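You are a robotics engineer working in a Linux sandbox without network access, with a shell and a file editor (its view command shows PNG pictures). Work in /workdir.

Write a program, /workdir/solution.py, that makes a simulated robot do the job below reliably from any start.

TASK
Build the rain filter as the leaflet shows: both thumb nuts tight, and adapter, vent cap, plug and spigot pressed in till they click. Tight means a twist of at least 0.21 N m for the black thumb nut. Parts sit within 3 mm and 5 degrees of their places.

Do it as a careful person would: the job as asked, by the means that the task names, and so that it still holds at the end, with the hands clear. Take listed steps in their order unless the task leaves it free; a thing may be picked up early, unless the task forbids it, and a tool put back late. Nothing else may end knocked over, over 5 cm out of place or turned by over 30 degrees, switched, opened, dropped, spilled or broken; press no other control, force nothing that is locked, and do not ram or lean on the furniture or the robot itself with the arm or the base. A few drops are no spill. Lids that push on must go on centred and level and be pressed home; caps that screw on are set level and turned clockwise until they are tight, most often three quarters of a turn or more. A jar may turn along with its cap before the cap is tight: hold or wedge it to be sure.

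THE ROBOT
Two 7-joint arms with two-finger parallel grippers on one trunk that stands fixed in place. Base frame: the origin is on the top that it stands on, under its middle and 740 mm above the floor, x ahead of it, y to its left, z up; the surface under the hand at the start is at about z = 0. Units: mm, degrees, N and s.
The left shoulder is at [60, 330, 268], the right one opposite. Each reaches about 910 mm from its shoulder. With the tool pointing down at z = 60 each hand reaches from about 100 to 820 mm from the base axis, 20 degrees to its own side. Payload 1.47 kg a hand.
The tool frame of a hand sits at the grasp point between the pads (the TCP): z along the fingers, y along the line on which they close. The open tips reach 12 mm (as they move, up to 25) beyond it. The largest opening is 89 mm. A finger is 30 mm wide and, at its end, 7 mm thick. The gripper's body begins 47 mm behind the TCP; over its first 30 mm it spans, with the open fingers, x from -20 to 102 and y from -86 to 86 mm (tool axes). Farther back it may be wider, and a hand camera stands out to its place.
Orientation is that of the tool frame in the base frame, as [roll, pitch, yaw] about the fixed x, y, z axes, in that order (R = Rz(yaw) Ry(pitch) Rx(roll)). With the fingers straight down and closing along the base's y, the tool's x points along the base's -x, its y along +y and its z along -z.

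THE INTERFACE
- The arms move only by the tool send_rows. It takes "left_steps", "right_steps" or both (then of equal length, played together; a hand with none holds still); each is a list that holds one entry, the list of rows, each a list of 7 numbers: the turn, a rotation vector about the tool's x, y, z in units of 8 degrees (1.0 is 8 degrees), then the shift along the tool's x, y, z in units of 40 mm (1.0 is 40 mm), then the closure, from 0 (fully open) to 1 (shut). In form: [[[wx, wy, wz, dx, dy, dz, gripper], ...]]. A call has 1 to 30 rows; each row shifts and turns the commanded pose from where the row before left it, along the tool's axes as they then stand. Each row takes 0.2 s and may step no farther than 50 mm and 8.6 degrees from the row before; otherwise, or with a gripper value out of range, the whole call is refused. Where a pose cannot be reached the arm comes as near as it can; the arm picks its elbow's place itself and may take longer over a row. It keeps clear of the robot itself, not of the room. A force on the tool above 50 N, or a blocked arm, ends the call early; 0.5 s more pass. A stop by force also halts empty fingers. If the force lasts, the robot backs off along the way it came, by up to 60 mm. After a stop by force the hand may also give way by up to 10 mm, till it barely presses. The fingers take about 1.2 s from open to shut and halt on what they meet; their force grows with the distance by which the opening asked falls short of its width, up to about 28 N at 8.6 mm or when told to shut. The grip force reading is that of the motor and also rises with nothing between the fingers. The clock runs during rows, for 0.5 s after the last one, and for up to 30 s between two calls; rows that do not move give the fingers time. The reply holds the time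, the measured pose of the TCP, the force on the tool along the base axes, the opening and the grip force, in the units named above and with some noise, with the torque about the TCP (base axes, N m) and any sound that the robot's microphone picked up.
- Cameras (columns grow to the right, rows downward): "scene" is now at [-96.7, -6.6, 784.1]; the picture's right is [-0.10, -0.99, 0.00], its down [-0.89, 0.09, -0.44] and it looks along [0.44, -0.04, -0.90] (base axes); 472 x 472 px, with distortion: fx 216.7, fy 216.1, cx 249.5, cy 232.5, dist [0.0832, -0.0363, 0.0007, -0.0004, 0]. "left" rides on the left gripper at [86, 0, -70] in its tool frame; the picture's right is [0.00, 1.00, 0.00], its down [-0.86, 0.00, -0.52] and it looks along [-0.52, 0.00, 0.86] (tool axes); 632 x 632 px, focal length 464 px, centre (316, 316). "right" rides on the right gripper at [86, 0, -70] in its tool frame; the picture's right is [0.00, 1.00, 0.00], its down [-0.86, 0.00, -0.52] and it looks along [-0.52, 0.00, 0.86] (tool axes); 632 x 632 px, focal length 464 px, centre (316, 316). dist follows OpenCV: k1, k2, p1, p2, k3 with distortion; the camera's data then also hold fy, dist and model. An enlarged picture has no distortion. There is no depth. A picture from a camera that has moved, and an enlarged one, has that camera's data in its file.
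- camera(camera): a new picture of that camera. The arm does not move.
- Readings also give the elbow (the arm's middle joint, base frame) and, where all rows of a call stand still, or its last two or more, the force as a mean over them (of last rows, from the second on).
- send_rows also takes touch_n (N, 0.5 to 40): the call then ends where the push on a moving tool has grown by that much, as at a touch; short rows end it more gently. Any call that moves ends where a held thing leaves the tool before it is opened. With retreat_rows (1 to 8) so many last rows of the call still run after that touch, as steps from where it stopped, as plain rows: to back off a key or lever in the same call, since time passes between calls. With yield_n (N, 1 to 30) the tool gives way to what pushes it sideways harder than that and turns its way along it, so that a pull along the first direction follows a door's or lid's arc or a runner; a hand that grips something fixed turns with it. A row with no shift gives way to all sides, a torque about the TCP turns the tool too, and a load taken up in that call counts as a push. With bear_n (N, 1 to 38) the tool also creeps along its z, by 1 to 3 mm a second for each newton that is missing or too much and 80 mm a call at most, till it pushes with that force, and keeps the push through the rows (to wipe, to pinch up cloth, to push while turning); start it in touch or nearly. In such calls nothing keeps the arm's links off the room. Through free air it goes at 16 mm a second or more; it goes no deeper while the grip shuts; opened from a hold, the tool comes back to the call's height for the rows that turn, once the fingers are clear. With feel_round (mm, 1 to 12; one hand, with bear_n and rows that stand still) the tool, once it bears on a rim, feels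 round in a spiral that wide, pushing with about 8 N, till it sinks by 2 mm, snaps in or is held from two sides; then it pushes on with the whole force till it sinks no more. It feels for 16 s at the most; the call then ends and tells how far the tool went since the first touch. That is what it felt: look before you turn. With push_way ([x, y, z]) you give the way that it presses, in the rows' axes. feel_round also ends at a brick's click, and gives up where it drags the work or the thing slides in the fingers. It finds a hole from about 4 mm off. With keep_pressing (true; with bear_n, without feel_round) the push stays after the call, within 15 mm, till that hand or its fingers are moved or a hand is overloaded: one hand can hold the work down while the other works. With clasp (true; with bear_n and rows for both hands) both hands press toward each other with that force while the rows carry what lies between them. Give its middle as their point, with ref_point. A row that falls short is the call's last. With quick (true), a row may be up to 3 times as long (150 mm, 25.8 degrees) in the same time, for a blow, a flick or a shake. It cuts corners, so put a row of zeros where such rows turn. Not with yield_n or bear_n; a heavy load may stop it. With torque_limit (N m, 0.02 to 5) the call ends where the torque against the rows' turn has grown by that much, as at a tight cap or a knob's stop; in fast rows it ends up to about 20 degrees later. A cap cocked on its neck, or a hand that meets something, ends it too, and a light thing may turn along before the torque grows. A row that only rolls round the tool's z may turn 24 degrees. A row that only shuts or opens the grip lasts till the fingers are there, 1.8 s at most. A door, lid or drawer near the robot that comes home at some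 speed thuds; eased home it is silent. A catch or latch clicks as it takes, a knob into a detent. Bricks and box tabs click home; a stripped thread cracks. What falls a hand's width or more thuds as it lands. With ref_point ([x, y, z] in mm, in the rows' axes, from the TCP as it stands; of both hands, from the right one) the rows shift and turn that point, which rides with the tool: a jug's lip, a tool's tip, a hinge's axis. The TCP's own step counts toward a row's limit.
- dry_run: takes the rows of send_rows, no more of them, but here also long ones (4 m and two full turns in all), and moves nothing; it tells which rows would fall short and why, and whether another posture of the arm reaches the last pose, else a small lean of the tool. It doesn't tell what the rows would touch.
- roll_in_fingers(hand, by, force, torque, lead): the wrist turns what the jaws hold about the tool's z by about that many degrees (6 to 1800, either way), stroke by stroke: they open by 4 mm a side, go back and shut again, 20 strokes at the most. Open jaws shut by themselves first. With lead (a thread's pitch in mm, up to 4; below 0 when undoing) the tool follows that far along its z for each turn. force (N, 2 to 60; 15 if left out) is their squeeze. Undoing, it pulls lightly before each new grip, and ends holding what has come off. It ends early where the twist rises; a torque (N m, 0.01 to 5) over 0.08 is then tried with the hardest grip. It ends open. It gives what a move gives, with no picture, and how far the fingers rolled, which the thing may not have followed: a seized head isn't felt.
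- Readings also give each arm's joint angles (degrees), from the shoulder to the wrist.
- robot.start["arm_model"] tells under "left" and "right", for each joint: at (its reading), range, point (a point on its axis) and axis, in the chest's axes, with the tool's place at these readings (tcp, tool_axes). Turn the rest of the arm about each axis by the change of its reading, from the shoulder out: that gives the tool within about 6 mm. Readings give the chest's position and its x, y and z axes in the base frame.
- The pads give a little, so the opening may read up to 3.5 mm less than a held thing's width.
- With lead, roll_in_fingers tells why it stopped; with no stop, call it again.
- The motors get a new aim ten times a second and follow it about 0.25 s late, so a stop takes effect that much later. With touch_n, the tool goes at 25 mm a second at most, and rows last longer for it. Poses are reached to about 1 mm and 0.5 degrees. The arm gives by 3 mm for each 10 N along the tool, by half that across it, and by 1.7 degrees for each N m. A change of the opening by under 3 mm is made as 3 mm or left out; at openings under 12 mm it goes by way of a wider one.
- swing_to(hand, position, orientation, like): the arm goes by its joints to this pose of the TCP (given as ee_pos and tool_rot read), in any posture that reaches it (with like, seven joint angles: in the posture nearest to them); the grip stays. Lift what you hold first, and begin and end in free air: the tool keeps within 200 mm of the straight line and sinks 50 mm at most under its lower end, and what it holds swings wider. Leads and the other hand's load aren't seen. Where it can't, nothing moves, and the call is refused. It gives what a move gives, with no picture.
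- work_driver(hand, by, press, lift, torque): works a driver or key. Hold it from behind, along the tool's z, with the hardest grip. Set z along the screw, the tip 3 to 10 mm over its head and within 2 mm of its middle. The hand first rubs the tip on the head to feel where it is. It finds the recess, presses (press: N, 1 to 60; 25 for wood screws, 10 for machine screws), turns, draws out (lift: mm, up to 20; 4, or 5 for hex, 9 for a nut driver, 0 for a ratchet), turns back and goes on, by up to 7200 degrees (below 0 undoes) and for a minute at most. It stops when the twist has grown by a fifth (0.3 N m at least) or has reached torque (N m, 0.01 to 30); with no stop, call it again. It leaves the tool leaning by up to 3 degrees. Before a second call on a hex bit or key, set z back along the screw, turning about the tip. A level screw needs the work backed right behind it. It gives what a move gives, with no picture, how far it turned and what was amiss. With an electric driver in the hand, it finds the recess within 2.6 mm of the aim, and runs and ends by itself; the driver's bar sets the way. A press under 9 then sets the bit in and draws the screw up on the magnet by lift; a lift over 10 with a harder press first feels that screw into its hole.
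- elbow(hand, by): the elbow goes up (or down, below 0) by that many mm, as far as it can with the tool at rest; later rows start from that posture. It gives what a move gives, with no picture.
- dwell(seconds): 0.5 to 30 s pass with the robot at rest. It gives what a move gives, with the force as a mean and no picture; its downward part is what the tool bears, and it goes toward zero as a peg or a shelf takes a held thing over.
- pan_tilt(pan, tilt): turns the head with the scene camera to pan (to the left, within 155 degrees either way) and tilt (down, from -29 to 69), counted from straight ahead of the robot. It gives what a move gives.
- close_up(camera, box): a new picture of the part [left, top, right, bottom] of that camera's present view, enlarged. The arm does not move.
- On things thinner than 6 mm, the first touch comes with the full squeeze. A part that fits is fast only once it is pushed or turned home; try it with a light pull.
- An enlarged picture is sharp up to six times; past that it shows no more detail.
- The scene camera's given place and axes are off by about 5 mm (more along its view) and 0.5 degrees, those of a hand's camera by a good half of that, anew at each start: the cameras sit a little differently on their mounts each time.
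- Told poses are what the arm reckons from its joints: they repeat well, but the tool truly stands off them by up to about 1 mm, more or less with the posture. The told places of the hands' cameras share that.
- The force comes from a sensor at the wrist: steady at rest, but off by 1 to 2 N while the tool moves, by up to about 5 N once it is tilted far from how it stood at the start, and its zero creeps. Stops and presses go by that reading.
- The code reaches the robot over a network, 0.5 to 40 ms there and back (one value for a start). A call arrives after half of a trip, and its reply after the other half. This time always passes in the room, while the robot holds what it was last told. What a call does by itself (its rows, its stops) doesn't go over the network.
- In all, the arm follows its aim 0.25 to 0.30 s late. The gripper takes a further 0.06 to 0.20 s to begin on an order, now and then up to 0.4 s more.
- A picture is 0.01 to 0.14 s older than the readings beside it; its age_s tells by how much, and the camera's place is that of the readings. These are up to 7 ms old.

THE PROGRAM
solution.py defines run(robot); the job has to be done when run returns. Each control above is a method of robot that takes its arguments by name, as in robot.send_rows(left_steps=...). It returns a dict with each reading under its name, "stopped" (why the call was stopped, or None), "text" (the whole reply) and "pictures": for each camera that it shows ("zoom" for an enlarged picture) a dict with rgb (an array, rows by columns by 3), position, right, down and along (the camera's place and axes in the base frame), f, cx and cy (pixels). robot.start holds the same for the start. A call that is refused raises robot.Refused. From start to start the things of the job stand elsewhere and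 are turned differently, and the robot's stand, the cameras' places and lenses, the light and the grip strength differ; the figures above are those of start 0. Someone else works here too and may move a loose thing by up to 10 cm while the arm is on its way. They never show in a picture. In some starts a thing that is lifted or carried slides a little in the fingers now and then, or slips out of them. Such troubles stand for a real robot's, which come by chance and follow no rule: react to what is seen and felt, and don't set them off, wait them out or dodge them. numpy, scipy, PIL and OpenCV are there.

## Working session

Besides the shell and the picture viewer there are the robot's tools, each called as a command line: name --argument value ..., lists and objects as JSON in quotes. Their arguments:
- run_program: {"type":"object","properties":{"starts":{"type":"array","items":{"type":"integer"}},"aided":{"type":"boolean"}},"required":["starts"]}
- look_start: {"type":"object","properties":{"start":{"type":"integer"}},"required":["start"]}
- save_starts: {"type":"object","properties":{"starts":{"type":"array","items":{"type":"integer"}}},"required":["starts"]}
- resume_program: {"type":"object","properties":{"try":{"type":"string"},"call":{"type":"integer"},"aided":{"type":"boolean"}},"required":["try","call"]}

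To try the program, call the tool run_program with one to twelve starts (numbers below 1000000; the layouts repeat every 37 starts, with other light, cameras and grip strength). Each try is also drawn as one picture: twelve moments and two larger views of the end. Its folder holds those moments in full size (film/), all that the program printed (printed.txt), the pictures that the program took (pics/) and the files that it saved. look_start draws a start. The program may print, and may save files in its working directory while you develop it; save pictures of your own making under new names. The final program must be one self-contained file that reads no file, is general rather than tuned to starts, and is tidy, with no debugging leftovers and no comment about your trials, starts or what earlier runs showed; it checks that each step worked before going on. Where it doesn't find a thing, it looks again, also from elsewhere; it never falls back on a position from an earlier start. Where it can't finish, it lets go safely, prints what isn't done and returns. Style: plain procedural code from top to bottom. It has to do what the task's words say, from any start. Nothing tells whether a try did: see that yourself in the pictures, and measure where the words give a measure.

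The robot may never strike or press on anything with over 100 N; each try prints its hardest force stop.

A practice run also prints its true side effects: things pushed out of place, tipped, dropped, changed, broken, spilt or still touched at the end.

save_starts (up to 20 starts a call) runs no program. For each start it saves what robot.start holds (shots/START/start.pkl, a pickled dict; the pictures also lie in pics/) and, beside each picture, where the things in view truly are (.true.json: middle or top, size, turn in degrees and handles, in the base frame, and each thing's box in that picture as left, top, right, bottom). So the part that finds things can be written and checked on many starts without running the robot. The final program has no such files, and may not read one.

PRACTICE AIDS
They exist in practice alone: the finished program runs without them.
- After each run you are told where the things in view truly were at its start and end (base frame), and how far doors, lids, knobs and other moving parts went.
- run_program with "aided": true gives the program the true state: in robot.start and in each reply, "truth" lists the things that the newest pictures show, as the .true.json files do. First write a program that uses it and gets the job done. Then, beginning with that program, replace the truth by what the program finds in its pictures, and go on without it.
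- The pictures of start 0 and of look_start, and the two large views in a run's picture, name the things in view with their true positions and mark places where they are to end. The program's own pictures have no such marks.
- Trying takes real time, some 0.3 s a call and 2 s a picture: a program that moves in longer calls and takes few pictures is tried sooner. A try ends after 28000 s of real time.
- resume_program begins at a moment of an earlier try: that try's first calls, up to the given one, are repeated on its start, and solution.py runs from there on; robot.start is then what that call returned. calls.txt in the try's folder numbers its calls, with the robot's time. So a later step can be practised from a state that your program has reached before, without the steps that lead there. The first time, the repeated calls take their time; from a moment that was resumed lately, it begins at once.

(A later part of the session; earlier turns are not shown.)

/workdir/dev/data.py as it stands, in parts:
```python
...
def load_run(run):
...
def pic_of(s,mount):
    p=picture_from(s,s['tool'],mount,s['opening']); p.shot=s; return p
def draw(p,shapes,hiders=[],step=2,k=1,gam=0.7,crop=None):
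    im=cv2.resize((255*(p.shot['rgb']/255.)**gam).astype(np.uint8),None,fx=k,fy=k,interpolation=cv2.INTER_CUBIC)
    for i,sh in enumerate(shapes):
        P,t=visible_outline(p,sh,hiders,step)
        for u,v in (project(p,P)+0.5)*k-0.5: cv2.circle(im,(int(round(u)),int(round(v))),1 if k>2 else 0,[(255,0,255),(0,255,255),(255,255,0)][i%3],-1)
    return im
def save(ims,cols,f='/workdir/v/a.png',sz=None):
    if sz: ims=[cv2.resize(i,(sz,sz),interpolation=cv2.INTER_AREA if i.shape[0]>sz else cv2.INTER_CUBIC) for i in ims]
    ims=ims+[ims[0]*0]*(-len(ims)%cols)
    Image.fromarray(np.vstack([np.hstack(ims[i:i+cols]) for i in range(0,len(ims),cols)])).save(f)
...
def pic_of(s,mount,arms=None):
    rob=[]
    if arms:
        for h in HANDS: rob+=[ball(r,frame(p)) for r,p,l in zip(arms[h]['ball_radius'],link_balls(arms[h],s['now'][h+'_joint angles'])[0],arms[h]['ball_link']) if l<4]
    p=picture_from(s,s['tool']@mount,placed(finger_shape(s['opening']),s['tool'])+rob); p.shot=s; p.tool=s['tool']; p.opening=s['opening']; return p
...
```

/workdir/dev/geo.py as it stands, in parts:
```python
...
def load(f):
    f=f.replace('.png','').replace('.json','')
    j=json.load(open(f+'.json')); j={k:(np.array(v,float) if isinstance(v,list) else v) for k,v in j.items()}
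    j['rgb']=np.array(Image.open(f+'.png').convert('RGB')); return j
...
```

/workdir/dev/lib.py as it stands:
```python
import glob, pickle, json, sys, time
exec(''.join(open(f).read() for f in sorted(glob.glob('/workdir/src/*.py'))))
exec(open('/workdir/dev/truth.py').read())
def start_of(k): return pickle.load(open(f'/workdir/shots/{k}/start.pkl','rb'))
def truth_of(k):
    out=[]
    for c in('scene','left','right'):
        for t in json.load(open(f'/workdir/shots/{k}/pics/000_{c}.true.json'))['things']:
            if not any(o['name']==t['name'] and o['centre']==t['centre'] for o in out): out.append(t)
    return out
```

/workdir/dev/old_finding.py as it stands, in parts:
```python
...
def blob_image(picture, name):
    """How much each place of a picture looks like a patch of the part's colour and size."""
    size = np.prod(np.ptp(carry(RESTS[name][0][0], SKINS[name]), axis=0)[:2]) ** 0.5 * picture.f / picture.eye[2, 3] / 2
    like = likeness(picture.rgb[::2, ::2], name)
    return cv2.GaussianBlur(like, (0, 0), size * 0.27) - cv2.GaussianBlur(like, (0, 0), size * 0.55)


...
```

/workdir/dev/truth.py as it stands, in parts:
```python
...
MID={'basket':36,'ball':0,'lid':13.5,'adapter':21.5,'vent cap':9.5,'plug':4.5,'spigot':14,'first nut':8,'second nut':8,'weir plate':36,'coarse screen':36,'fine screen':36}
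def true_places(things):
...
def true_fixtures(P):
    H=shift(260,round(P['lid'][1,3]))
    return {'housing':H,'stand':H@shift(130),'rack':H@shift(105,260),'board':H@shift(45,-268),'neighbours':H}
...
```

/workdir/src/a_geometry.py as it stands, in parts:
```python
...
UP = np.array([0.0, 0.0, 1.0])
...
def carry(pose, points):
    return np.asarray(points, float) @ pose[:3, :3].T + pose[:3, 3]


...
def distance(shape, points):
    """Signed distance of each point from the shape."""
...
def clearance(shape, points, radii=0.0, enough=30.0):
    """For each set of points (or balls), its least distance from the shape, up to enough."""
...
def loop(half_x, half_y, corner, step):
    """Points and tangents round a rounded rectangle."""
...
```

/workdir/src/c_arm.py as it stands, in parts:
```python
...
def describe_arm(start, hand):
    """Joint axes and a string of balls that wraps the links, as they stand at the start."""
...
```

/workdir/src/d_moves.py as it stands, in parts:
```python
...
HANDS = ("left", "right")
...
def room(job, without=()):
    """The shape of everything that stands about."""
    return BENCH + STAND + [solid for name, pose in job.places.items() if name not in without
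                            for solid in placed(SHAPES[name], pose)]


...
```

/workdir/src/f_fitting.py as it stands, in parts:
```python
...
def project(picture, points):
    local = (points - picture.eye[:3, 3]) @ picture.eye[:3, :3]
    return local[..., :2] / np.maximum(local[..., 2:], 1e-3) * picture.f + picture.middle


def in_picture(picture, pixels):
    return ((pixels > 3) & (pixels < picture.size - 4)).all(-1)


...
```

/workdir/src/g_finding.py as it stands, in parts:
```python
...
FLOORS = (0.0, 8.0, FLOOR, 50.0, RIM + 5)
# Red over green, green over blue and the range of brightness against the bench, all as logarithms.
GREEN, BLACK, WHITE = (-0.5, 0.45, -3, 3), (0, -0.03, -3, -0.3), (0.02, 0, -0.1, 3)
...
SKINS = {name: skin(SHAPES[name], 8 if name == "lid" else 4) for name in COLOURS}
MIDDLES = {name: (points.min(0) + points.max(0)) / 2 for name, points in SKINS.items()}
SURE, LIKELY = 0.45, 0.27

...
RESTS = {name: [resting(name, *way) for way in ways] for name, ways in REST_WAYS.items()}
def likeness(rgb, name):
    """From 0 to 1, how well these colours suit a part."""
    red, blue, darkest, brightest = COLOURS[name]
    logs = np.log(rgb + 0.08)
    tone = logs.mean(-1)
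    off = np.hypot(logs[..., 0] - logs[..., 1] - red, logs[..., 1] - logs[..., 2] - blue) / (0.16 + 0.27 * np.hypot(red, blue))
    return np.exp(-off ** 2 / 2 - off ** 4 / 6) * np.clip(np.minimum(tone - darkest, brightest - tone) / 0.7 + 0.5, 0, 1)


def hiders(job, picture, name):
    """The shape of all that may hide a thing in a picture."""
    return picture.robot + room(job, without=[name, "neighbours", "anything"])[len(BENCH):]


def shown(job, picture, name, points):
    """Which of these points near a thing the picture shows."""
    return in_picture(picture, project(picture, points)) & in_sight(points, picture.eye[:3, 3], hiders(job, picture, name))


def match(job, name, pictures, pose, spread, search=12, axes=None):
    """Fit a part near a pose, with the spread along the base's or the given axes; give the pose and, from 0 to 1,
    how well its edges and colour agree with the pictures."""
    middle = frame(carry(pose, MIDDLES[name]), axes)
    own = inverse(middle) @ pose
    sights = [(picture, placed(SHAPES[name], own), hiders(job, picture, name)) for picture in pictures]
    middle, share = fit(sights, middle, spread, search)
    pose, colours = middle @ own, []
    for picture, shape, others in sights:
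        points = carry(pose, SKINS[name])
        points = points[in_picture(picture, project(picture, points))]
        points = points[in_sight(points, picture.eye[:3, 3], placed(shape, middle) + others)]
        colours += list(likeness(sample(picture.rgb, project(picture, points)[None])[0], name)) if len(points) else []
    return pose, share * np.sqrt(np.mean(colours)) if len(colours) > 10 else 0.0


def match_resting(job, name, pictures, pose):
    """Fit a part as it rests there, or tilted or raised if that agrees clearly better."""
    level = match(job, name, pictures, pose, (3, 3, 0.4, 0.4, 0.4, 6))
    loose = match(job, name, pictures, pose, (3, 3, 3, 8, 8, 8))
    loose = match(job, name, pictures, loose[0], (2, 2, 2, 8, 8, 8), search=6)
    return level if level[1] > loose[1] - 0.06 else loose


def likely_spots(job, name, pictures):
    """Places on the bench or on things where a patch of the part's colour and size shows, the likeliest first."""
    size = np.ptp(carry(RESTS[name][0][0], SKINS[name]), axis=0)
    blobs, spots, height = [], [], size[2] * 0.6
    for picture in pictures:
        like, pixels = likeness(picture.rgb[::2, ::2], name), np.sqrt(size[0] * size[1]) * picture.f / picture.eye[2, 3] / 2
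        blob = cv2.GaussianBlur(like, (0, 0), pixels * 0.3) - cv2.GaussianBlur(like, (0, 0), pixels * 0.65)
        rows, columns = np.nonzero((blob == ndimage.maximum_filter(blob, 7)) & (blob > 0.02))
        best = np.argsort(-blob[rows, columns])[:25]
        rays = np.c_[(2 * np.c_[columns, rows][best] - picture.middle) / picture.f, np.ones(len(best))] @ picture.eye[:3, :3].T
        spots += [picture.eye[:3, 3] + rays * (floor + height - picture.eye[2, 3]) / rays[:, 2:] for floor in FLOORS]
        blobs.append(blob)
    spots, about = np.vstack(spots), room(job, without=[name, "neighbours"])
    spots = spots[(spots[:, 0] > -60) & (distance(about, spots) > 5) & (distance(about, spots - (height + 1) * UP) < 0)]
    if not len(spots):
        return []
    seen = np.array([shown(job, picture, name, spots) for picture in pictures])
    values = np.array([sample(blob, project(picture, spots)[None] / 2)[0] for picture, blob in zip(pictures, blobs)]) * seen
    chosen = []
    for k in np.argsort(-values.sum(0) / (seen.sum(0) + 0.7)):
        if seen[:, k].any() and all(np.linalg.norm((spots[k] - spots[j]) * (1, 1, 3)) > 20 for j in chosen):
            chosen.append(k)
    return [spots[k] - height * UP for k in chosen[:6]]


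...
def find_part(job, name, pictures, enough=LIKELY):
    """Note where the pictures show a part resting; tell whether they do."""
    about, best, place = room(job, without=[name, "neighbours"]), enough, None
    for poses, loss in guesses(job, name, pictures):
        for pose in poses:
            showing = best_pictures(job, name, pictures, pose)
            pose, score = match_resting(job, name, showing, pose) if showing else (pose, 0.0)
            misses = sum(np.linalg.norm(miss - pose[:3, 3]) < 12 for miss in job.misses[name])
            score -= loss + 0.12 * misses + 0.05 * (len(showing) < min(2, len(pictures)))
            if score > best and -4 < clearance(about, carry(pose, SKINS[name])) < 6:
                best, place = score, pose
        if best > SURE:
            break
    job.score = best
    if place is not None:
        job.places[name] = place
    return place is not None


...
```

View /workdir/v/a.png

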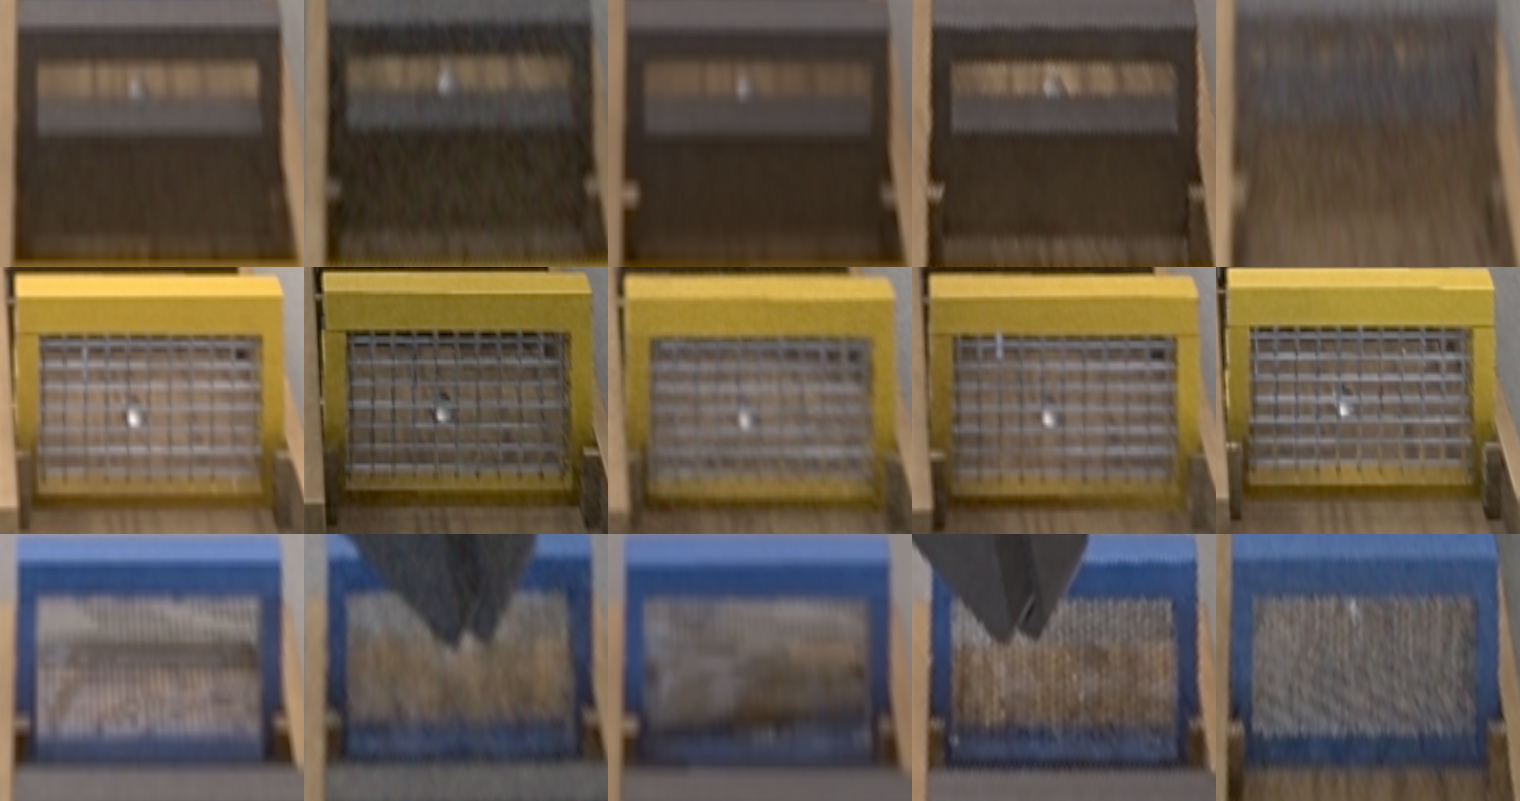

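```bash
cd /workdir; export OMP_NUM_THREADS=1
python3 - <<'E'
p='/workdir/src/g_finding.py'; s=open(p).read()
a=s.index('# Red over green'); b=s.index('SKINS =')
s=s[:a]+'''# Red over green and green over blue as logarithms; then how much it counts to be brighter than the bench.
GREEN, BLACK, WHITE = (-0.5, 0.45, 0), (0, -0.03, -1), (0.02, 0, 1)
COLOURS = {"ball": (0.71, 0.78, 0), "basket": GREEN, "lid": (-0.04, -0.06, 0),
           "coarse screen": (0.25, 0.95, 0), "fine screen": (-0.35, -0.45, 0), "weir plate": (0.03, 0, -0.5),
           "plug": (0.96, 0.08, 0), "spigot": GREEN, "first nut": BLACK, "second nut": BLACK,
           "adapter": WHITE, "vent cap": WHITE}
'''+s[b:]
a=s.index('    red, blue, darkest'); b=s.index('def hiders')
s=s[:a]+'''    red, blue, bright = COLOURS[name]
    logs = np.log(rgb + 0.08)
    off = np.hypot(logs[..., 0] - logs[..., 1] - red, logs[..., 1] - logs[..., 2] - blue) / (0.16 + 0.27 * np.hypot(red, blue))
    tone = bright * (logs.mean(-1) + 0.2)
    return np.exp(-off ** 2 / 2 - off ** 4 / 6) * (1 / (1 + np.exp(-4 * tone)) if bright else 1)


'''+s[b:]
s=s.replace("return pose, share * np.sqrt(np.mean(colours)) if len(colours) > 10 else 0.0","return pose, share * np.sqrt(np.mean(sorted(colours)[len(colours) // 3:])) if len(colours) > 10 else 0.0")
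a=s.index('def likely_spots'); b=s.index('    if not len(spots):')
s=s[:a]+'''def blob_image(picture, name, size):
    """How much each place, at half size, looks like a lone patch of the part's colour, or like the adapter's hole."""
    like, scale = likeness(picture.rgb[::2, ::2], name), picture.f / picture.eye[2, 3] / 2
    if name == "adapter":
        like, size = -like, (40, 40)
    inner, outer = (cv2.GaussianBlur(like, (0, 0), min(size[:2]) * scale * part) for part in (0.2, 0.08))
    ring = loop(*[max(size[:2]) * scale * 0.68] * 3, max(size[:2]) * scale * 0.4)[0]
    return inner - np.sort([np.roll(outer, np.rint(way).astype(int), (0, 1)) for way in ring], axis=0)[-4]


def likely_spots(job, name, pictures):
    """Places on the bench or on things where the part may rest, the likeliest first."""
    size = np.ptp(carry(RESTS[name][0][0], SKINS[name]), axis=0)
    blobs, spots, height = [blob_image(picture, name, size) for picture in pictures], [], size[2] * 0.6
    for picture, blob in zip(pictures, blobs):
        rows, columns = np.nonzero((blob == ndimage.maximum_filter(blob, 9)) & (blob > 0.02))
        best = np.argsort(-blob[rows, columns])[:40]
        rays = np.c_[(2 * np.c_[columns, rows][best] - picture.middle) / picture.f, np.ones(len(best))] @ picture.eye[:3, :3].T
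        spots += [picture.eye[:3, 3] + rays * (floor + height - picture.eye[2, 3]) / rays[:, 2:] for floor in FLOORS]
    spots, about = np.vstack(spots), room(job, without=[name])
    flat = [solid for solid in about if solid["half"][:2].min() > 20 and not solid["wall"]]
    spots = spots[(spots[:, 0] > -60) & (distance(about, spots) > 3) & (distance(flat, spots - (height - 1) * UP) > 0)
                  & (distance(flat, spots - (height + 1) * UP) < 0)]
'''+s[b:]
s=s.replace("if score > best and -4 < clearance(about, carry(pose, SKINS[name])) < 6:","if score > best and -4 < clearance(about, carry(pose, SKINS[name])) < 6 and distance(about, carry(pose, MIDDLES[name])) > 0:")
s=s.replace('about, best, place = room(job, without=[name, "neighbours"]), enough, None','about, best, place = room(job, without=[name]), enough, None')
open(p,'w').write(s)
E
cat > dev/both.sh <<'E'
#!/bin/bash
export OMP_NUM_THREADS=1; cd /workdir
timeout 560 python3 $1 0 2 "${@:2}" > v/o0.txt 2>&1 &
timeout 560 python3 $1 1 2 "${@:2}" > v/o1.txt 2>&1; wait; cat v/o0.txt v/o1.txt
E
chmod +x dev/both.sh; sed -i "s/out.append(f\"  leaflet.*//" dev/t7.py; dev/both.sh dev/t7.py
```

```text
014_start3 housing 0.82 d=[0.  0.8 0. ] tilt=0 yaw=0.1 5.0
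  ball       0.27 NONE [ 403. -346.   26.]
  spigot     0.56 d=[-0.7 -1.3  2.9] tilt=1 yaw=0.0 axis [-10.   -0.   -0.1] true [-10.  -0.   0.]
  second nut 0.27 NONE [  31. -163.    0.]
  vent cap   0.67 d=[-0.8 -0.9  1.5] tilt=29 yaw=0.0 axis [-0.1 -4.   9.2] true [-4.  -0.8  9.1]
   ball 0.27/2s bask 0.54/1s lid 0.67/1s coar 0.63/1s fine 0.44/10s weir 0.35/8s plug 0.67/1s spig 0.56/1s firs 0.74/1s seco 0.27/6s adap 0.70/2s vent 0.67/3s
014_start14 housing 0.67 d=[ 0.1  0.9 -0. ] tilt=0 yaw=0.0 4.5
   ball 0.70/1s bask 0.61/1s lid 0.65/1s coar 0.73/1s fine 0.62/1s weir 0.39/11s plug 0.51/1s spig 0.50/2s firs 0.58/1s seco 0.68/1s adap 0.70/6s vent 0.63/1s
014_start19 housing 0.79 d=[-0.3 -0.2  0. ] tilt=0 yaw=0.0 4.6
  second nut 0.61 d=[ 1.4 -0.  -2.5] tilt=0 yaw=0.0 axis [-0.1  0.  10. ] true [ 0.  0. 10.]
  vent cap   0.73 d=[-0.5 -0.3 -1. ] tilt=32 yaw=0.0 axis [-2.9 -1.6  9.4] true [ 2.6 -2.5  9.3]
   ball 0.77/1s bask 0.60/1s lid 0.67/1s coar 0.68/1s fine 0.41/8s weir 0.35/8s plug 0.62/1s spig 0.57/2s firs 0.60/1s seco 0.61/1s adap 0.63/8s vent 0.73/1s
014_start27 housing 0.81 d=[-0.1 -0.5  0. ] tilt=0 yaw=-0.0 5.4
  vent cap   0.50 d=[ 1.3 -0.4 -2.8] tilt=99 yaw=0.0 axis [-1.3 -0.9  9.9] true [6.2 7.9 0. ]
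   ball 0.75/1s bask 0.53/1s lid 0.65/1s coar 0.65/1s fine 0.45/1s weir 0.32/9s plug 0.61/1s spig 0.50/2s firs 0.45/1s seco 0.56/1s adap 0.62/2s vent 0.50/1s
014_start31 housing 0.70 d=[ 0.1 -0.2  0. ] tilt=0 yaw=0.1 4.4
   ball 0.76/0s bask 0.70/1s lid 0.72/1s coar 0.72/1s fine 0.54/1s weir 0.32/7s plug 0.72/1s spig 0.63/1s firs 0.55/1s seco 0.72/1s adap 0.70/2s vent 0.71/1s
014_start4 housing 0.55 d=[1.3 0.1 0. ] tilt=0 yaw=-0.3 4.5
  ball       0.58 d=[-3.6 -0.4 -5.3] tilt=0 yaw=0.0 axis [-0.  0. 10.] true [ 0.  0. 10.]
  spigot     0.55 d=[-2.5 -0.6 -0.2] tilt=0 yaw=0.0 axis [-9.7 -2.6 -0. ] true [-9.7 -2.6  0. ]
   ball 0.58/1s bask 0.52/1s lid 0.67/1s coar 0.48/1s fine 0.39/9s weir 0.30/7s plug 0.59/1s spig 0.55/2s firs 0.59/1s seco 0.62/1s adap 0.63/2s vent 0.73/1s
014_start7 housing 0.78 d=[-0.5 -0.8 -0. ] tilt=0 yaw=0.0 4.9
  plug       0.61 d=[-0.2 -0.4 -0.1] tilt=178 yaw=0.0 axis [-9.9  1.3  0. ] true [ 9.9 -1.6  0. ]
   ball 0.79/1s bask 0.63/1s lid 0.64/1s coar 0.74/1s fine 0.45/10s weir 0.37/10s plug 0.61/1s spig 0.56/2s firs 0.65/1s seco 0.55/2s adap 0.60/4s vent 0.69/1s
014_start16 housing 0.84 d=[ 0.1 -0.3 -0. ] tilt=0 yaw=-0.1 4.6
   ball 0.64/1s bask 0.66/1s lid 0.54/1s coar 0.73/1s fine 0.39/6s weir 0.30/8s plug 0.78/2s spig 0.60/3s firs 0.69/1s seco 0.75/1s adap 0.65/8s vent 0.81/1s
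014_start25 housing 0.73 d=[ 0.8  1.2 -0. ] tilt=0 yaw=0.1 5.2
   ball 0.79/1s bask 0.62/1s lid 0.67/1s coar 0.76/1s fine 0.46/1s weir 0.32/10s plug 0.70/1s spig 0.64/2s firs 0.58/1s seco 0.62/1s adap 0.62/7s vent 0.63/1s
014_start29 housing 0.77 d=[-0.6 -1.6 -0. ] tilt=0 yaw=-0.1 4.6
  adapter    0.65 d=[-0.6 -0.5 -3.1] tilt=0 yaw=-0.3 axis [ 0.  -0.1 10. ] true [ 0.  0. 10.]
   ball 0.69/0s bask 0.51/1s lid 0.59/1s coar 0.66/1s fine 0.41/8s weir 0.34/9s plug 0.58/1s spig 0.54/2s firs 0.50/1s seco 0.52/1s adap 0.65/2s vent 0.57/2s
014_start34 housing 0.69 d=[ 1.5 -0.5 -0. ] tilt=0 yaw=0.1 4.3
  plug       0.60 d=[ 0.8 -0.7 -2.7] tilt=4 yaw=0.0 axis [-9.4  0.3  3.3] true [-9.4 -0.3  3.3]
  first nut  0.30 d=[189.1  77.9  55.6] tilt=102 yaw=0.0 axis [-9.7  1.3 -2.1] true [ 0.  0. 10.]
  second nut 0.27 NONE [376. 289.   0.]
  vent cap   0.86 d=[-1.6 -0.1 -0. ] tilt=11 yaw=0.0 axis [ 1.7 -0.9  9.8] true [ 0.  0. 10.]
   ball 0.68/1s bask 0.54/1s lid 0.57/1s coar 0.67/1s fine 0.44/6s weir 0.37/9s plug 0.60/1s spig 0.66/2s firs 0.30/6s seco 0.27/6s adap 0.71/3s vent 0.86/1s
014_start13 housing 0.53 d=[0.  1.4 0. ] tilt=0 yaw=-0.1 4.4
   ball 0.78/0s bask 0.60/1s lid 0.64/1s coar 0.53/1s fine 0.36/8s weir 0.35/8s plug 0.65/1s spig 0.62/2s firs 0.57/1s seco 0.59/1s adap 0.50/2s vent 0.72/1s
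```

```bash
cd /workdir; export OMP_NUM_THREADS=1; cat > dev/t11.py <<'E'
exec(open('/workdir/dev/data.py').read())
np.set_printoptions(precision=2,suppress=True,linewidth=150)
M=pickle.load(open('/workdir/dev/mounts.pkl','rb')); ims=[]
for k,n in((3,'ball'),(3,'second nut'),(3,'first nut'),(34,'first nut'),(34,'second nut'),(4,'ball')):
    run=f'014_start{k}'
    d=load_run(run); P=true_places(d.things); P.update(true_fixtures(P)); arms={h:describe_arm(d.start,h) for h in HANDS}
    ps=[pic_of(s,M[run,s['hand']],arms) for s in d.shots if s['opening']>80][4:]; job=SimpleNamespace(places=P)
    c=carry(P[n],(0,0,MID[n])); half=50
    ok=[p for p in ps if in_picture(p,project(p,c))]; print(k,n,c,[(bool(shown(job,p,n,c[None])[0]),round(match(job,n,[p],P[n],(2,2,1,1,1,2))[1],2)) for p in ok], [s.round().tolist() for s in likely_spots(job,n,ps)][:3])
    row=[]
    for p in ok[:6]:
        im=np.pad(draw(p,[],k=1),((half,half),(half,half),(0,0))); u=project(p,c).astype(int)+half; row.append(im[u[1]-half:u[1]+half,u[0]-half:u[0]+half])
    ims+=row+[np.zeros((100,100,3),np.uint8)]*(6-len(row))
save(ims,6,sz=200)
E
python3 dev/t11.py
```

```text
3 ball [ 403. -346.   26.] [(True, np.float64(0.71)), (True, np.float64(0.85)), (True, np.float64(0.85))] [[405.0, -349.0, 8.0], [328.0, 148.0, 8.0], [324.0, 225.0, 8.0]]
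3 second nut [  31. -163.    8.] [(True, np.float64(0.76)), (True, np.float64(0.54)), (False, 0.0)] [[34.0, 83.0, 0.0], [244.0, 66.0, 0.0], [281.0, -187.0, 0.0]]
3 first nut [485. -14.   8.] [(True, np.float64(0.77)), (True, np.float64(0.81)), (False, np.float64(0.21)), (True, np.float64(0.8)), (True, np.float64(0.72)), (True, np.float64(0.8))] [[483.0, -17.0, 0.0], [34.0, 83.0, 0.0], [244.0, 66.0, 0.0]]
34 first nut [144. 171.   8.] [(False, 0.0), (False, np.float64(0.59)), (False, np.float64(0.63)), (False, 0.0), (True, np.float64(0.68)), (True, np.float64(0.61))] [[428.0, 325.0, 0.0], [407.0, 326.0, 0.0], [166.0, 682.0, 0.0]]
34 second nut [376. 289.   8.] [(False, 0.0), (False, 0.0), (True, np.float64(0.66)), (True, np.float64(0.65)), (False, 0.0), (True, np.float64(0.63)), (True, np.float64(0.62)), (True, np.float64(0.66))] [[428.0, 325.0, 0.0], [407.0, 326.0, 0.0], [166.0, 682.0, 0.0]]
4 ball [ 186. -332.   18.] [(True, np.float64(0.54)), (True, np.float64(0.67)), (True, np.float64(0.71))] [[184.0, -332.0, -0.0], [329.0, 247.0, 8.0], [407.0, 329.0, 8.0]]
```

View /workdir/v/a.png

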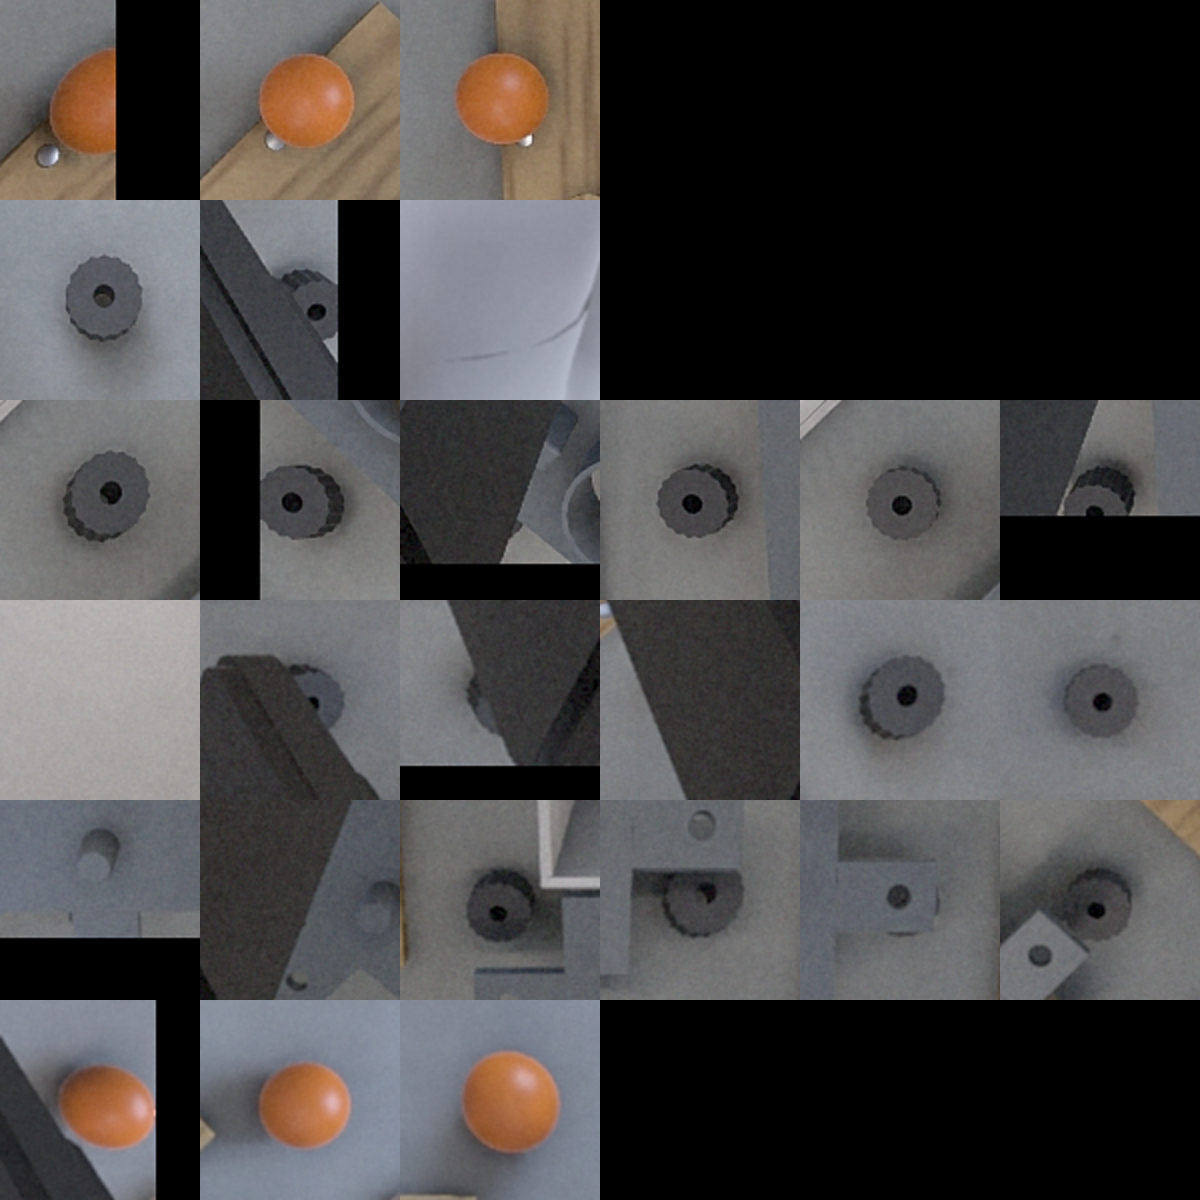

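```bash
cd /workdir; export OMP_NUM_THREADS=1
python3 - <<'E'
p='/workdir/src/g_finding.py'; s=open(p).read()
s=s.replace('''    middle, share = fit(sights, middle, spread, search)
''','''    middle, share = fit(sights, middle, spread, search)
    if len(sights) > 1:
        share = np.mean([fit([sight], middle, (0.6, 0.6, 0.6, 0.01, 0.01, 0.01), 0)[1] for sight in sights])
''')
a=s.index('def match_resting'); b=s.index('def likely_spots')
s=s[:a]+'''def match_resting(job, name, pictures, pose):
    """Fit a part as it rests there, or tilted or raised if that agrees clearly better. To float or to sink costs."""
    level = match(job, name, pictures, pose, (3, 3, 0.2, 0.3, 0.3, 6))
    loose = match(job, name, pictures, pose, (3, 3, 3, 8, 8, 8))
    loose = match(job, name, pictures, loose[0], (2, 2, 2, 8, 8, 8), search=6)
    about, found = room(job, without=[name]), []
    for (pose, score), loss in ((level, 0.0), (loose, 0.05)):
        loss += 0.04 * max(abs(clearance(about, carry(pose, SKINS[name]))) - 2, 0)
        found.append((pose, score - loss - (distance(about, carry(pose, MIDDLES[name])) < 0)))
    return max(found, key=lambda each: each[1])


def lone_patches(image, narrow, long):
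    """How much each place of an image stands out against most of a ring round it."""
    inner, outer = (cv2.GaussianBlur(image, (0, 0), narrow * part) for part in (0.2, 0.08))
    ring = np.rint(loop(*[long * 0.68] * 3, long * 0.4)[0]).astype(int)
    return inner - np.sort([np.roll(outer, way, (0, 1)) for way in ring], axis=0)[-4]


def blob_image(picture, name, size):
    """How much each place, at half size, looks like a patch of the part's colour and size, or like its dark hole."""
    rgb, scale = picture.rgb[::2, ::2], picture.f / picture.eye[2, 3] / 2
    blob = lone_patches(likeness(rgb, name), size[:2].min() * scale, size[:2].max() * scale)
    if name in HOLES:
        blob = blob / 2 + lone_patches(-np.log(rgb.mean(2) + 0.08), HOLES[name] * scale, HOLES[name] * scale)
    return blob


'''+s[b:]
s=s.replace('SURE, LIKELY =','HOLES = {"adapter": 41, "first nut": 9, "second nut": 9}\nSURE, LIKELY =')
s=s.replace("if score > best and -4 < clearance(about, carry(pose, SKINS[name])) < 6 and distance(about, carry(pose, MIDDLES[name])) > 0:","if score > best:")
s=s.replace('about, best, place = room(job, without=[name]), enough, None','best, place = enough, None')
s=s.replace("        if best > SURE:\n","        if best > SURE or place is not None and poses_stored:\n") if 0 else s
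open(p,'w').write(s)
E
dev/both.sh dev/t7.py
```

```text
014_start3 housing 0.82 d=[0.  0.8 0. ] tilt=0 yaw=0.1 5.4
  spigot     0.50 d=[-0.7 -1.3  2.9] tilt=1 yaw=0.0 axis [-10.   -0.   -0.1] true [-10.  -0.   0.]
  vent cap   0.71 d=[-0.8 -0.9  1.5] tilt=29 yaw=0.0 axis [-0.1 -4.   9.2] true [-4.  -0.8  9.1]
   ball 0.53/1s bask 0.70/1s lid 0.76/2s coar 0.70/1s fine 0.52/1s weir 0.38/9s plug 0.70/1s spig 0.50/2s firs 0.75/1s seco 0.71/1s adap 0.71/2s vent 0.71/3s
014_start14 housing 0.67 d=[ 0.1  0.9 -0. ] tilt=0 yaw=0.0 4.6
  ball       0.61 d=[ 1.4  0.5 -5.3] tilt=0 yaw=0.0 axis [-0.  0. 10.] true [ 0.  0. 10.]
   ball 0.61/1s bask 0.64/1s lid 0.71/1s coar 0.76/1s fine 0.58/1s weir 0.40/11s plug 0.63/1s spig 0.60/2s firs 0.68/1s seco 0.71/1s adap 0.72/3s vent 0.68/1s
014_start19 housing 0.79 d=[-0.3 -0.2  0. ] tilt=0 yaw=0.0 4.5
  adapter    0.30 d=[ 377.9 -427.5   61.8] tilt=58 yaw=-26.4 axis [-8.4  0.5  5.3] true [ 0.  0. 10.]
  vent cap   0.75 d=[-0.5 -0.3 -1. ] tilt=32 yaw=0.0 axis [-2.9 -1.6  9.4] true [ 2.6 -2.5  9.3]
   ball 0.64/1s bask 0.62/1s lid 0.71/1s coar 0.70/1s fine 0.43/8s weir 0.37/9s plug 0.62/2s spig 0.52/2s firs 0.61/1s seco 0.69/1s adap 0.30/54s vent 0.75/1s
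014_start27 housing 0.81 d=[-0.1 -0.5  0. ] tilt=0 yaw=-0.0 4.4
  vent cap   0.47 d=[ 1.3 -0.4 -2.8] tilt=99 yaw=0.0 axis [-1.3 -0.9  9.9] true [6.2 7.9 0. ]
   ball 0.59/0s bask 0.61/1s lid 0.67/1s coar 0.63/1s fine 0.47/1s weir 0.37/10s plug 0.65/1s spig 0.60/2s firs 0.46/1s seco 0.63/1s adap 0.67/3s vent 0.47/1s
014_start31 housing 0.70 d=[ 0.1 -0.2  0. ] tilt=0 yaw=0.1 4.6
  spigot     0.64 d=[-0.1 -0.2 -4.1] tilt=0 yaw=0.0 axis [-10.   0.  -0.] true [-10.  -0.   0.]
   ball 0.63/1s bask 0.68/1s lid 0.73/1s coar 0.73/1s fine 0.50/1s weir 0.33/8s plug 0.74/1s spig 0.64/1s firs 0.72/1s seco 0.50/1s adap 0.76/3s vent 0.75/1s
014_start4 housing 0.55 d=[1.3 0.1 0. ] tilt=0 yaw=-0.3 4.2
  ball       0.57 d=[-3.1  0.1 -2.1] tilt=0 yaw=0.0 axis [-0.2  0.3 10. ] true [ 0.  0. 10.]
  spigot     0.58 d=[-2.5 -0.6 -0.1] tilt=0 yaw=0.0 axis [-9.7 -2.6 -0. ] true [-9.7 -2.6  0. ]
   ball 0.57/1s bask 0.62/1s lid 0.69/1s coar 0.64/1s fine 0.45/1s weir 0.34/7s plug 0.64/1s spig 0.58/2s firs 0.64/1s seco 0.64/1s adap 0.67/2s vent 0.74/1s
014_start7 housing 0.78 d=[-0.5 -0.8 -0. ] tilt=0 yaw=0.0 5.2
  plug       0.67 d=[-0.4 -0.5 -0.1] tilt=179 yaw=0.0 axis [-9.9  1.5  0. ] true [ 9.9 -1.6  0. ]
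   ball 0.69/1s bask 0.63/1s lid 0.71/2s coar 0.74/1s fine 0.48/1s weir 0.33/11s plug 0.67/1s spig 0.57/2s firs 0.69/1s seco 0.58/1s adap 0.69/5s vent 0.75/1s
014_start16 housing 0.84 d=[ 0.1 -0.3 -0. ] tilt=0 yaw=-0.1 4.4
  ball       0.56 d=[-0.  -0.1 -5.3] tilt=0 yaw=0.0 axis [ 0.  0. 10.] true [ 0.  0. 10.]
   ball 0.56/1s bask 0.70/1s lid 0.72/2s coar 0.84/1s fine 0.48/1s weir 0.36/9s plug 0.76/1s spig 0.70/2s firs 0.71/1s seco 0.75/1s adap 0.71/4s vent 0.79/1s
014_start25 housing 0.73 d=[ 0.8  1.2 -0. ] tilt=0 yaw=0.1 4.5
   ball 0.77/1s bask 0.67/1s lid 0.72/1s coar 0.77/1s fine 0.48/1s weir 0.32/10s plug 0.74/1s spig 0.66/2s firs 0.69/1s seco 0.70/1s adap 0.72/13s vent 0.69/1s
014_start29 housing 0.77 d=[-0.6 -1.6 -0. ] tilt=0 yaw=-0.1 4.9
   ball 0.62/1s bask 0.62/1s lid 0.64/2s coar 0.78/1s fine 0.46/1s weir 0.30/10s plug 0.62/1s spig 0.52/2s firs 0.53/1s seco 0.58/1s adap 0.67/3s vent 0.61/3s
014_start34 housing 0.69 d=[ 1.5 -0.5 -0. ] tilt=0 yaw=0.1 4.5
  plug       0.59 d=[ 0.8 -0.7 -2.7] tilt=4 yaw=0.0 axis [-9.4  0.3  3.3] true [-9.4 -0.3  3.3]
  vent cap   0.81 d=[-1.6 -0.1 -0. ] tilt=11 yaw=0.0 axis [ 1.7 -0.9  9.8] true [ 0.  0. 10.]
   ball 0.60/1s bask 0.60/1s lid 0.68/2s coar 0.69/1s fine 0.49/1s weir 0.39/10s plug 0.59/1s spig 0.65/2s firs 0.54/1s seco 0.63/1s adap 0.73/2s vent 0.81/1s
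014_start13 housing 0.53 d=[0.  1.4 0. ] tilt=0 yaw=-0.1 4.6
   ball 0.69/0s bask 0.73/1s lid 0.74/1s coar 0.77/1s fine 0.52/1s weir 0.39/10s plug 0.72/1s spig 0.62/2s firs 0.58/1s seco 0.68/1s adap 0.68/4s vent 0.82/1s
```

```bash
cd /workdir; grep -v '^ *$' runs/012_start23/printed.txt | cut -c1-210 | sed -n '12,80p'
```

```text
   felt t=80.6 p=[260.8, 77.9, 135.9] rot=[180.0, 0.2, 90.2] F=[-0.5, -0.3, 0.8] M=[0.02, -0.03, 0.01] w=28.9 g=23.2 q=[60, 4, 4, 128, -1, 48, -26] stop=stopped in row 3 (right hand): it sank and bears again, o
   eased t=81.4 p=[260.8, 77.8, 138.9] rot=[180.0, 0.2, 90.2] F=[-0.2, -0.2, -0.1] M=[0.03, -0.02, 0.01] w=28.9 g=23.6 q=[60, 4, 4, 128, -1, 48, -26] stop=None 
yaw0 -15.0
stroke 141 -159.0 138.2
stroke 370 -28.0 137.2
stroke 600 103.0 136.1
stroke 830 -126.0 135.6
stroke 1060 4.0 134.4
stroke 1289 135.0 133.0
stroke 1518 -94.0 131.9
stroke 1748 36.0 130.8
stroke 1978 167.0 130.0
stroke 2041 103.0 130.0
   grip t=140.7 p=[261.4, 77.2, 130.0] rot=[-179.9, 0.1, -177.4] F=[0.1, -1.1, 0.0] M=[0.14, 0.01, -0.01] w=29.6 g=27.9 q=[28, 6, 36, 129, -5, 47, -115] stop=None 
   slow t=150.9 p=[260.2, 77.7, 129.1] rot=[179.5, -0.2, -42.7] F=[-3.6, -0.2, 0.1] M=[0.06, -0.02, 0.03] w=29.1 g=27.8 q=[40, 6, 24, 128, -3, 47, 109] stop=None 
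yaw -120.0
tight -43.6 nut -121.0 M [0.02, -0.05, 0.03] Fz 0.2 w 29.1 28.1 z 129.1  
tight -44.7 nut -122.0 M [-0.13, 0.1, 0.04] Fz 0.0 w 29.1 27.8 z 129.2  
tight -45.4 nut -123.0 M [-0.02, 0.05, 0.04] Fz 0.1 w 29.1 28.1 z 129.2  
tight -46.5 nut -124.0 M [-0.11, 0.1, 0.02] Fz 0.0 w 29.1 27.6 z 129.2  
tight -47.7 nut -125.0 M [-0.02, 0.07, 0.03] Fz 0.0 w 29.1 28.3 z 129.2  
tight -48.6 nut -126.0 M [-0.14, 0.13, 0.03] Fz 0.0 w 29.1 28.0 z 129.2  
tight -49.8 nut -127.0 M [-0.04, 0.06, 0.04] Fz 0.0 w 29.1 28.1 z 129.2  
tight -50.4 nut -128.0 M [-0.17, 0.13, 0.03] Fz 0.0 w 29.1 28.6 z 129.2  
tight -51.6 nut -129.0 M [0.03, 0.19, 0.04] Fz 0.0 w 29.1 28.3 z 129.2  
tight -52.7 nut -130.0 M [0.01, 0.04, 0.04] Fz 0.0 w 29.1 28.0 z 129.2  
tight -53.6 nut -131.0 M [-0.21, 0.17, 0.02] Fz -0.1 w 29.1 27.8 z 129.2  
tight -54.7 nut -132.0 M [0.04, 0.0, 0.04] Fz 0.0 w 29.1 28.1 z 129.2  
tight -55.3 nut -132.0 M [0.01, 0.08, 0.04] Fz 0.0 w 29.1 27.9 z 129.2  
tight -56.6 nut -134.0 M [0.01, -0.03, 0.03] Fz 0.1 w 29.1 28.0 z 129.2  
tight -57.5 nut -134.0 M [0.02, 0.18, 0.01] Fz 0.2 w 29.1 28.4 z 129.2  
tight -58.5 nut -135.0 M [0.07, -0.01, 0.03] Fz 0.0 w 29.1 27.8 z 129.2  
tight -59.6 nut -136.0 M [0.05, -0.04, 0.04] Fz 0.1 w 29.1 27.8 z 129.2  
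tight -60.6 nut -137.0 M [0.1, 0.08, 0.03] Fz 0.1 w 29.1 27.6 z 129.2  
tight -61.6 nut -138.0 M [0.05, -0.05, 0.04] Fz 0.2 w 29.1 28.3 z 129.2  
tight -62.6 nut -139.0 M [0.07, 0.0, 0.04] Fz 0.1 w 29.1 27.8 z 129.2  
tight -68.8 nut -146.0 M [0.03, 0.2, 0.04] Fz 0.0 w 29.1 27.7 z 129.2  
tight -74.7 nut -151.0 M [0.13, 0.08, 0.09] Fz 0.0 w 29.1 28.1 z 129.2  
tight -80.2 nut -157.0 M [0.08, 0.14, 0.17] Fz 0.1 w 29.1 27.3 z 129.2  
tight -86.0 nut -162.0 M [-0.02, 0.04, 0.26] Fz 0.0 w 29.1 28.0 z 129.2  
tight -92.0 nut -166.0 M [0.01, -0.06, 0.4] Fz 1.2 w 28.9 27.2 z 129.3  
tight -97.7 nut -170.0 M [-0.08, -0.07, 0.41] Fz 0.1 w 29.1 27.8 z 129.3  
tight -103.9 nut -173.0 M [0.05, 0.01, 0.48] Fz 0.1 w 29.6 28.0 z 129.4  
tight -109.9 nut -174.0 M [-0.01, -0.08, 0.32] Fz 0.1 w 29.9 27.9 z 129.4  
tight -116.3 nut -174.0 M [0.13, 0.14, 0.2] Fz 0.0 w 29.9 28.1 z 129.3  
tight -122.3 nut -174.0 M [0.04, -0.05, 0.19] Fz 0.1 w 29.6 27.7 z 129.4  
dwell -122.6 nut -174.0 M [0.02, -0.07, 0.14] Fz 0.2 w 29.6 28.0 z 129.4  
dwell -122.6 nut -174.0 M [0.07, -0.09, 0.07] Fz 0.1 w 29.6 27.4 z 129.4  
dwell -122.7 nut -174.0 M [0.11, 0.15, -0.07] Fz 0.0 w 29.6 27.6 z 129.4  
dwell -122.7 nut -174.0 M [0.11, 0.16, 0.07] Fz 0.0 w 29.6 27.6 z 129.5  
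dwell -122.7 nut -174.0 M [0.12, 0.18, 0.07] Fz 0.1 w 29.6 28.3 z 129.5  
opened -122.7 nut -174.0 M [0.06, -0.06, 0.01] Fz -0.1 w 38.5 0.1 z 130.0  
regrip -22.4 nut -174.0 M [0.0, 0.04, 0.04] Fz 2.9 w 29.9 28.0 z 129.8  
again -45.7 nut -174.0 M [0.01, -0.05, 0.43] Fz 0.6 w 29.6 27.9 z 129.5  
again -69.6 nut -174.0 M [-0.02, -0.05, 0.38] Fz 0.7 w 28.9 28.1 z 129.4  
again -94.0 nut -175.0 M [0.04, 0.08, 0.15] Fz 0.2 w 29.6 28.0 z 129.4  
again -118.1 nut -175.0 M [-0.01, -0.07, 0.3] Fz -0.1 w 29.9 27.7 z 129.5  
rif -108.4 nut -176.0 M [0.02, -0.06, 0.01] Fz 0.1 w 44.7 0.0 z 129.8  
170.8]
right_elbow: [87.1, -258.0, 556.0]
chest position: [0.0, 0.1, 267.9]
chest axes: [[1.0, 0.0, 0.0], [0.0, 1.0, 0.0], [0.0, 0.0, 1.0]]
head pan, tilt: [-2.6, 61.5]
fingers rolled: 90.0
strokes: 2
on top 173.3 nut -176.0 M [0.05, -0.06, 0.01] Fz 0.5 w 14.3 0.2 z 141.3  stopped in row 1 (right hand): the force on the tool changed by as much as was asked; the commanded pose now lies on the row's line, as f
tips 15 163.2 nut -176.0 M [-0.18, 0.03, 0.1] Fz 15.4 w 15.1 1.0 z 141.4  
tips 15 153.3 nut -176.0 M [-0.12, 0.03, 0.14] Fz 15.5 w 15.1 1.1 z 141.5  
tips 15 143.1 nut -176.0 M [-0.24, 0.11, 0.17] Fz 17.0 w 15.6 2.4 z 141.4  
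```

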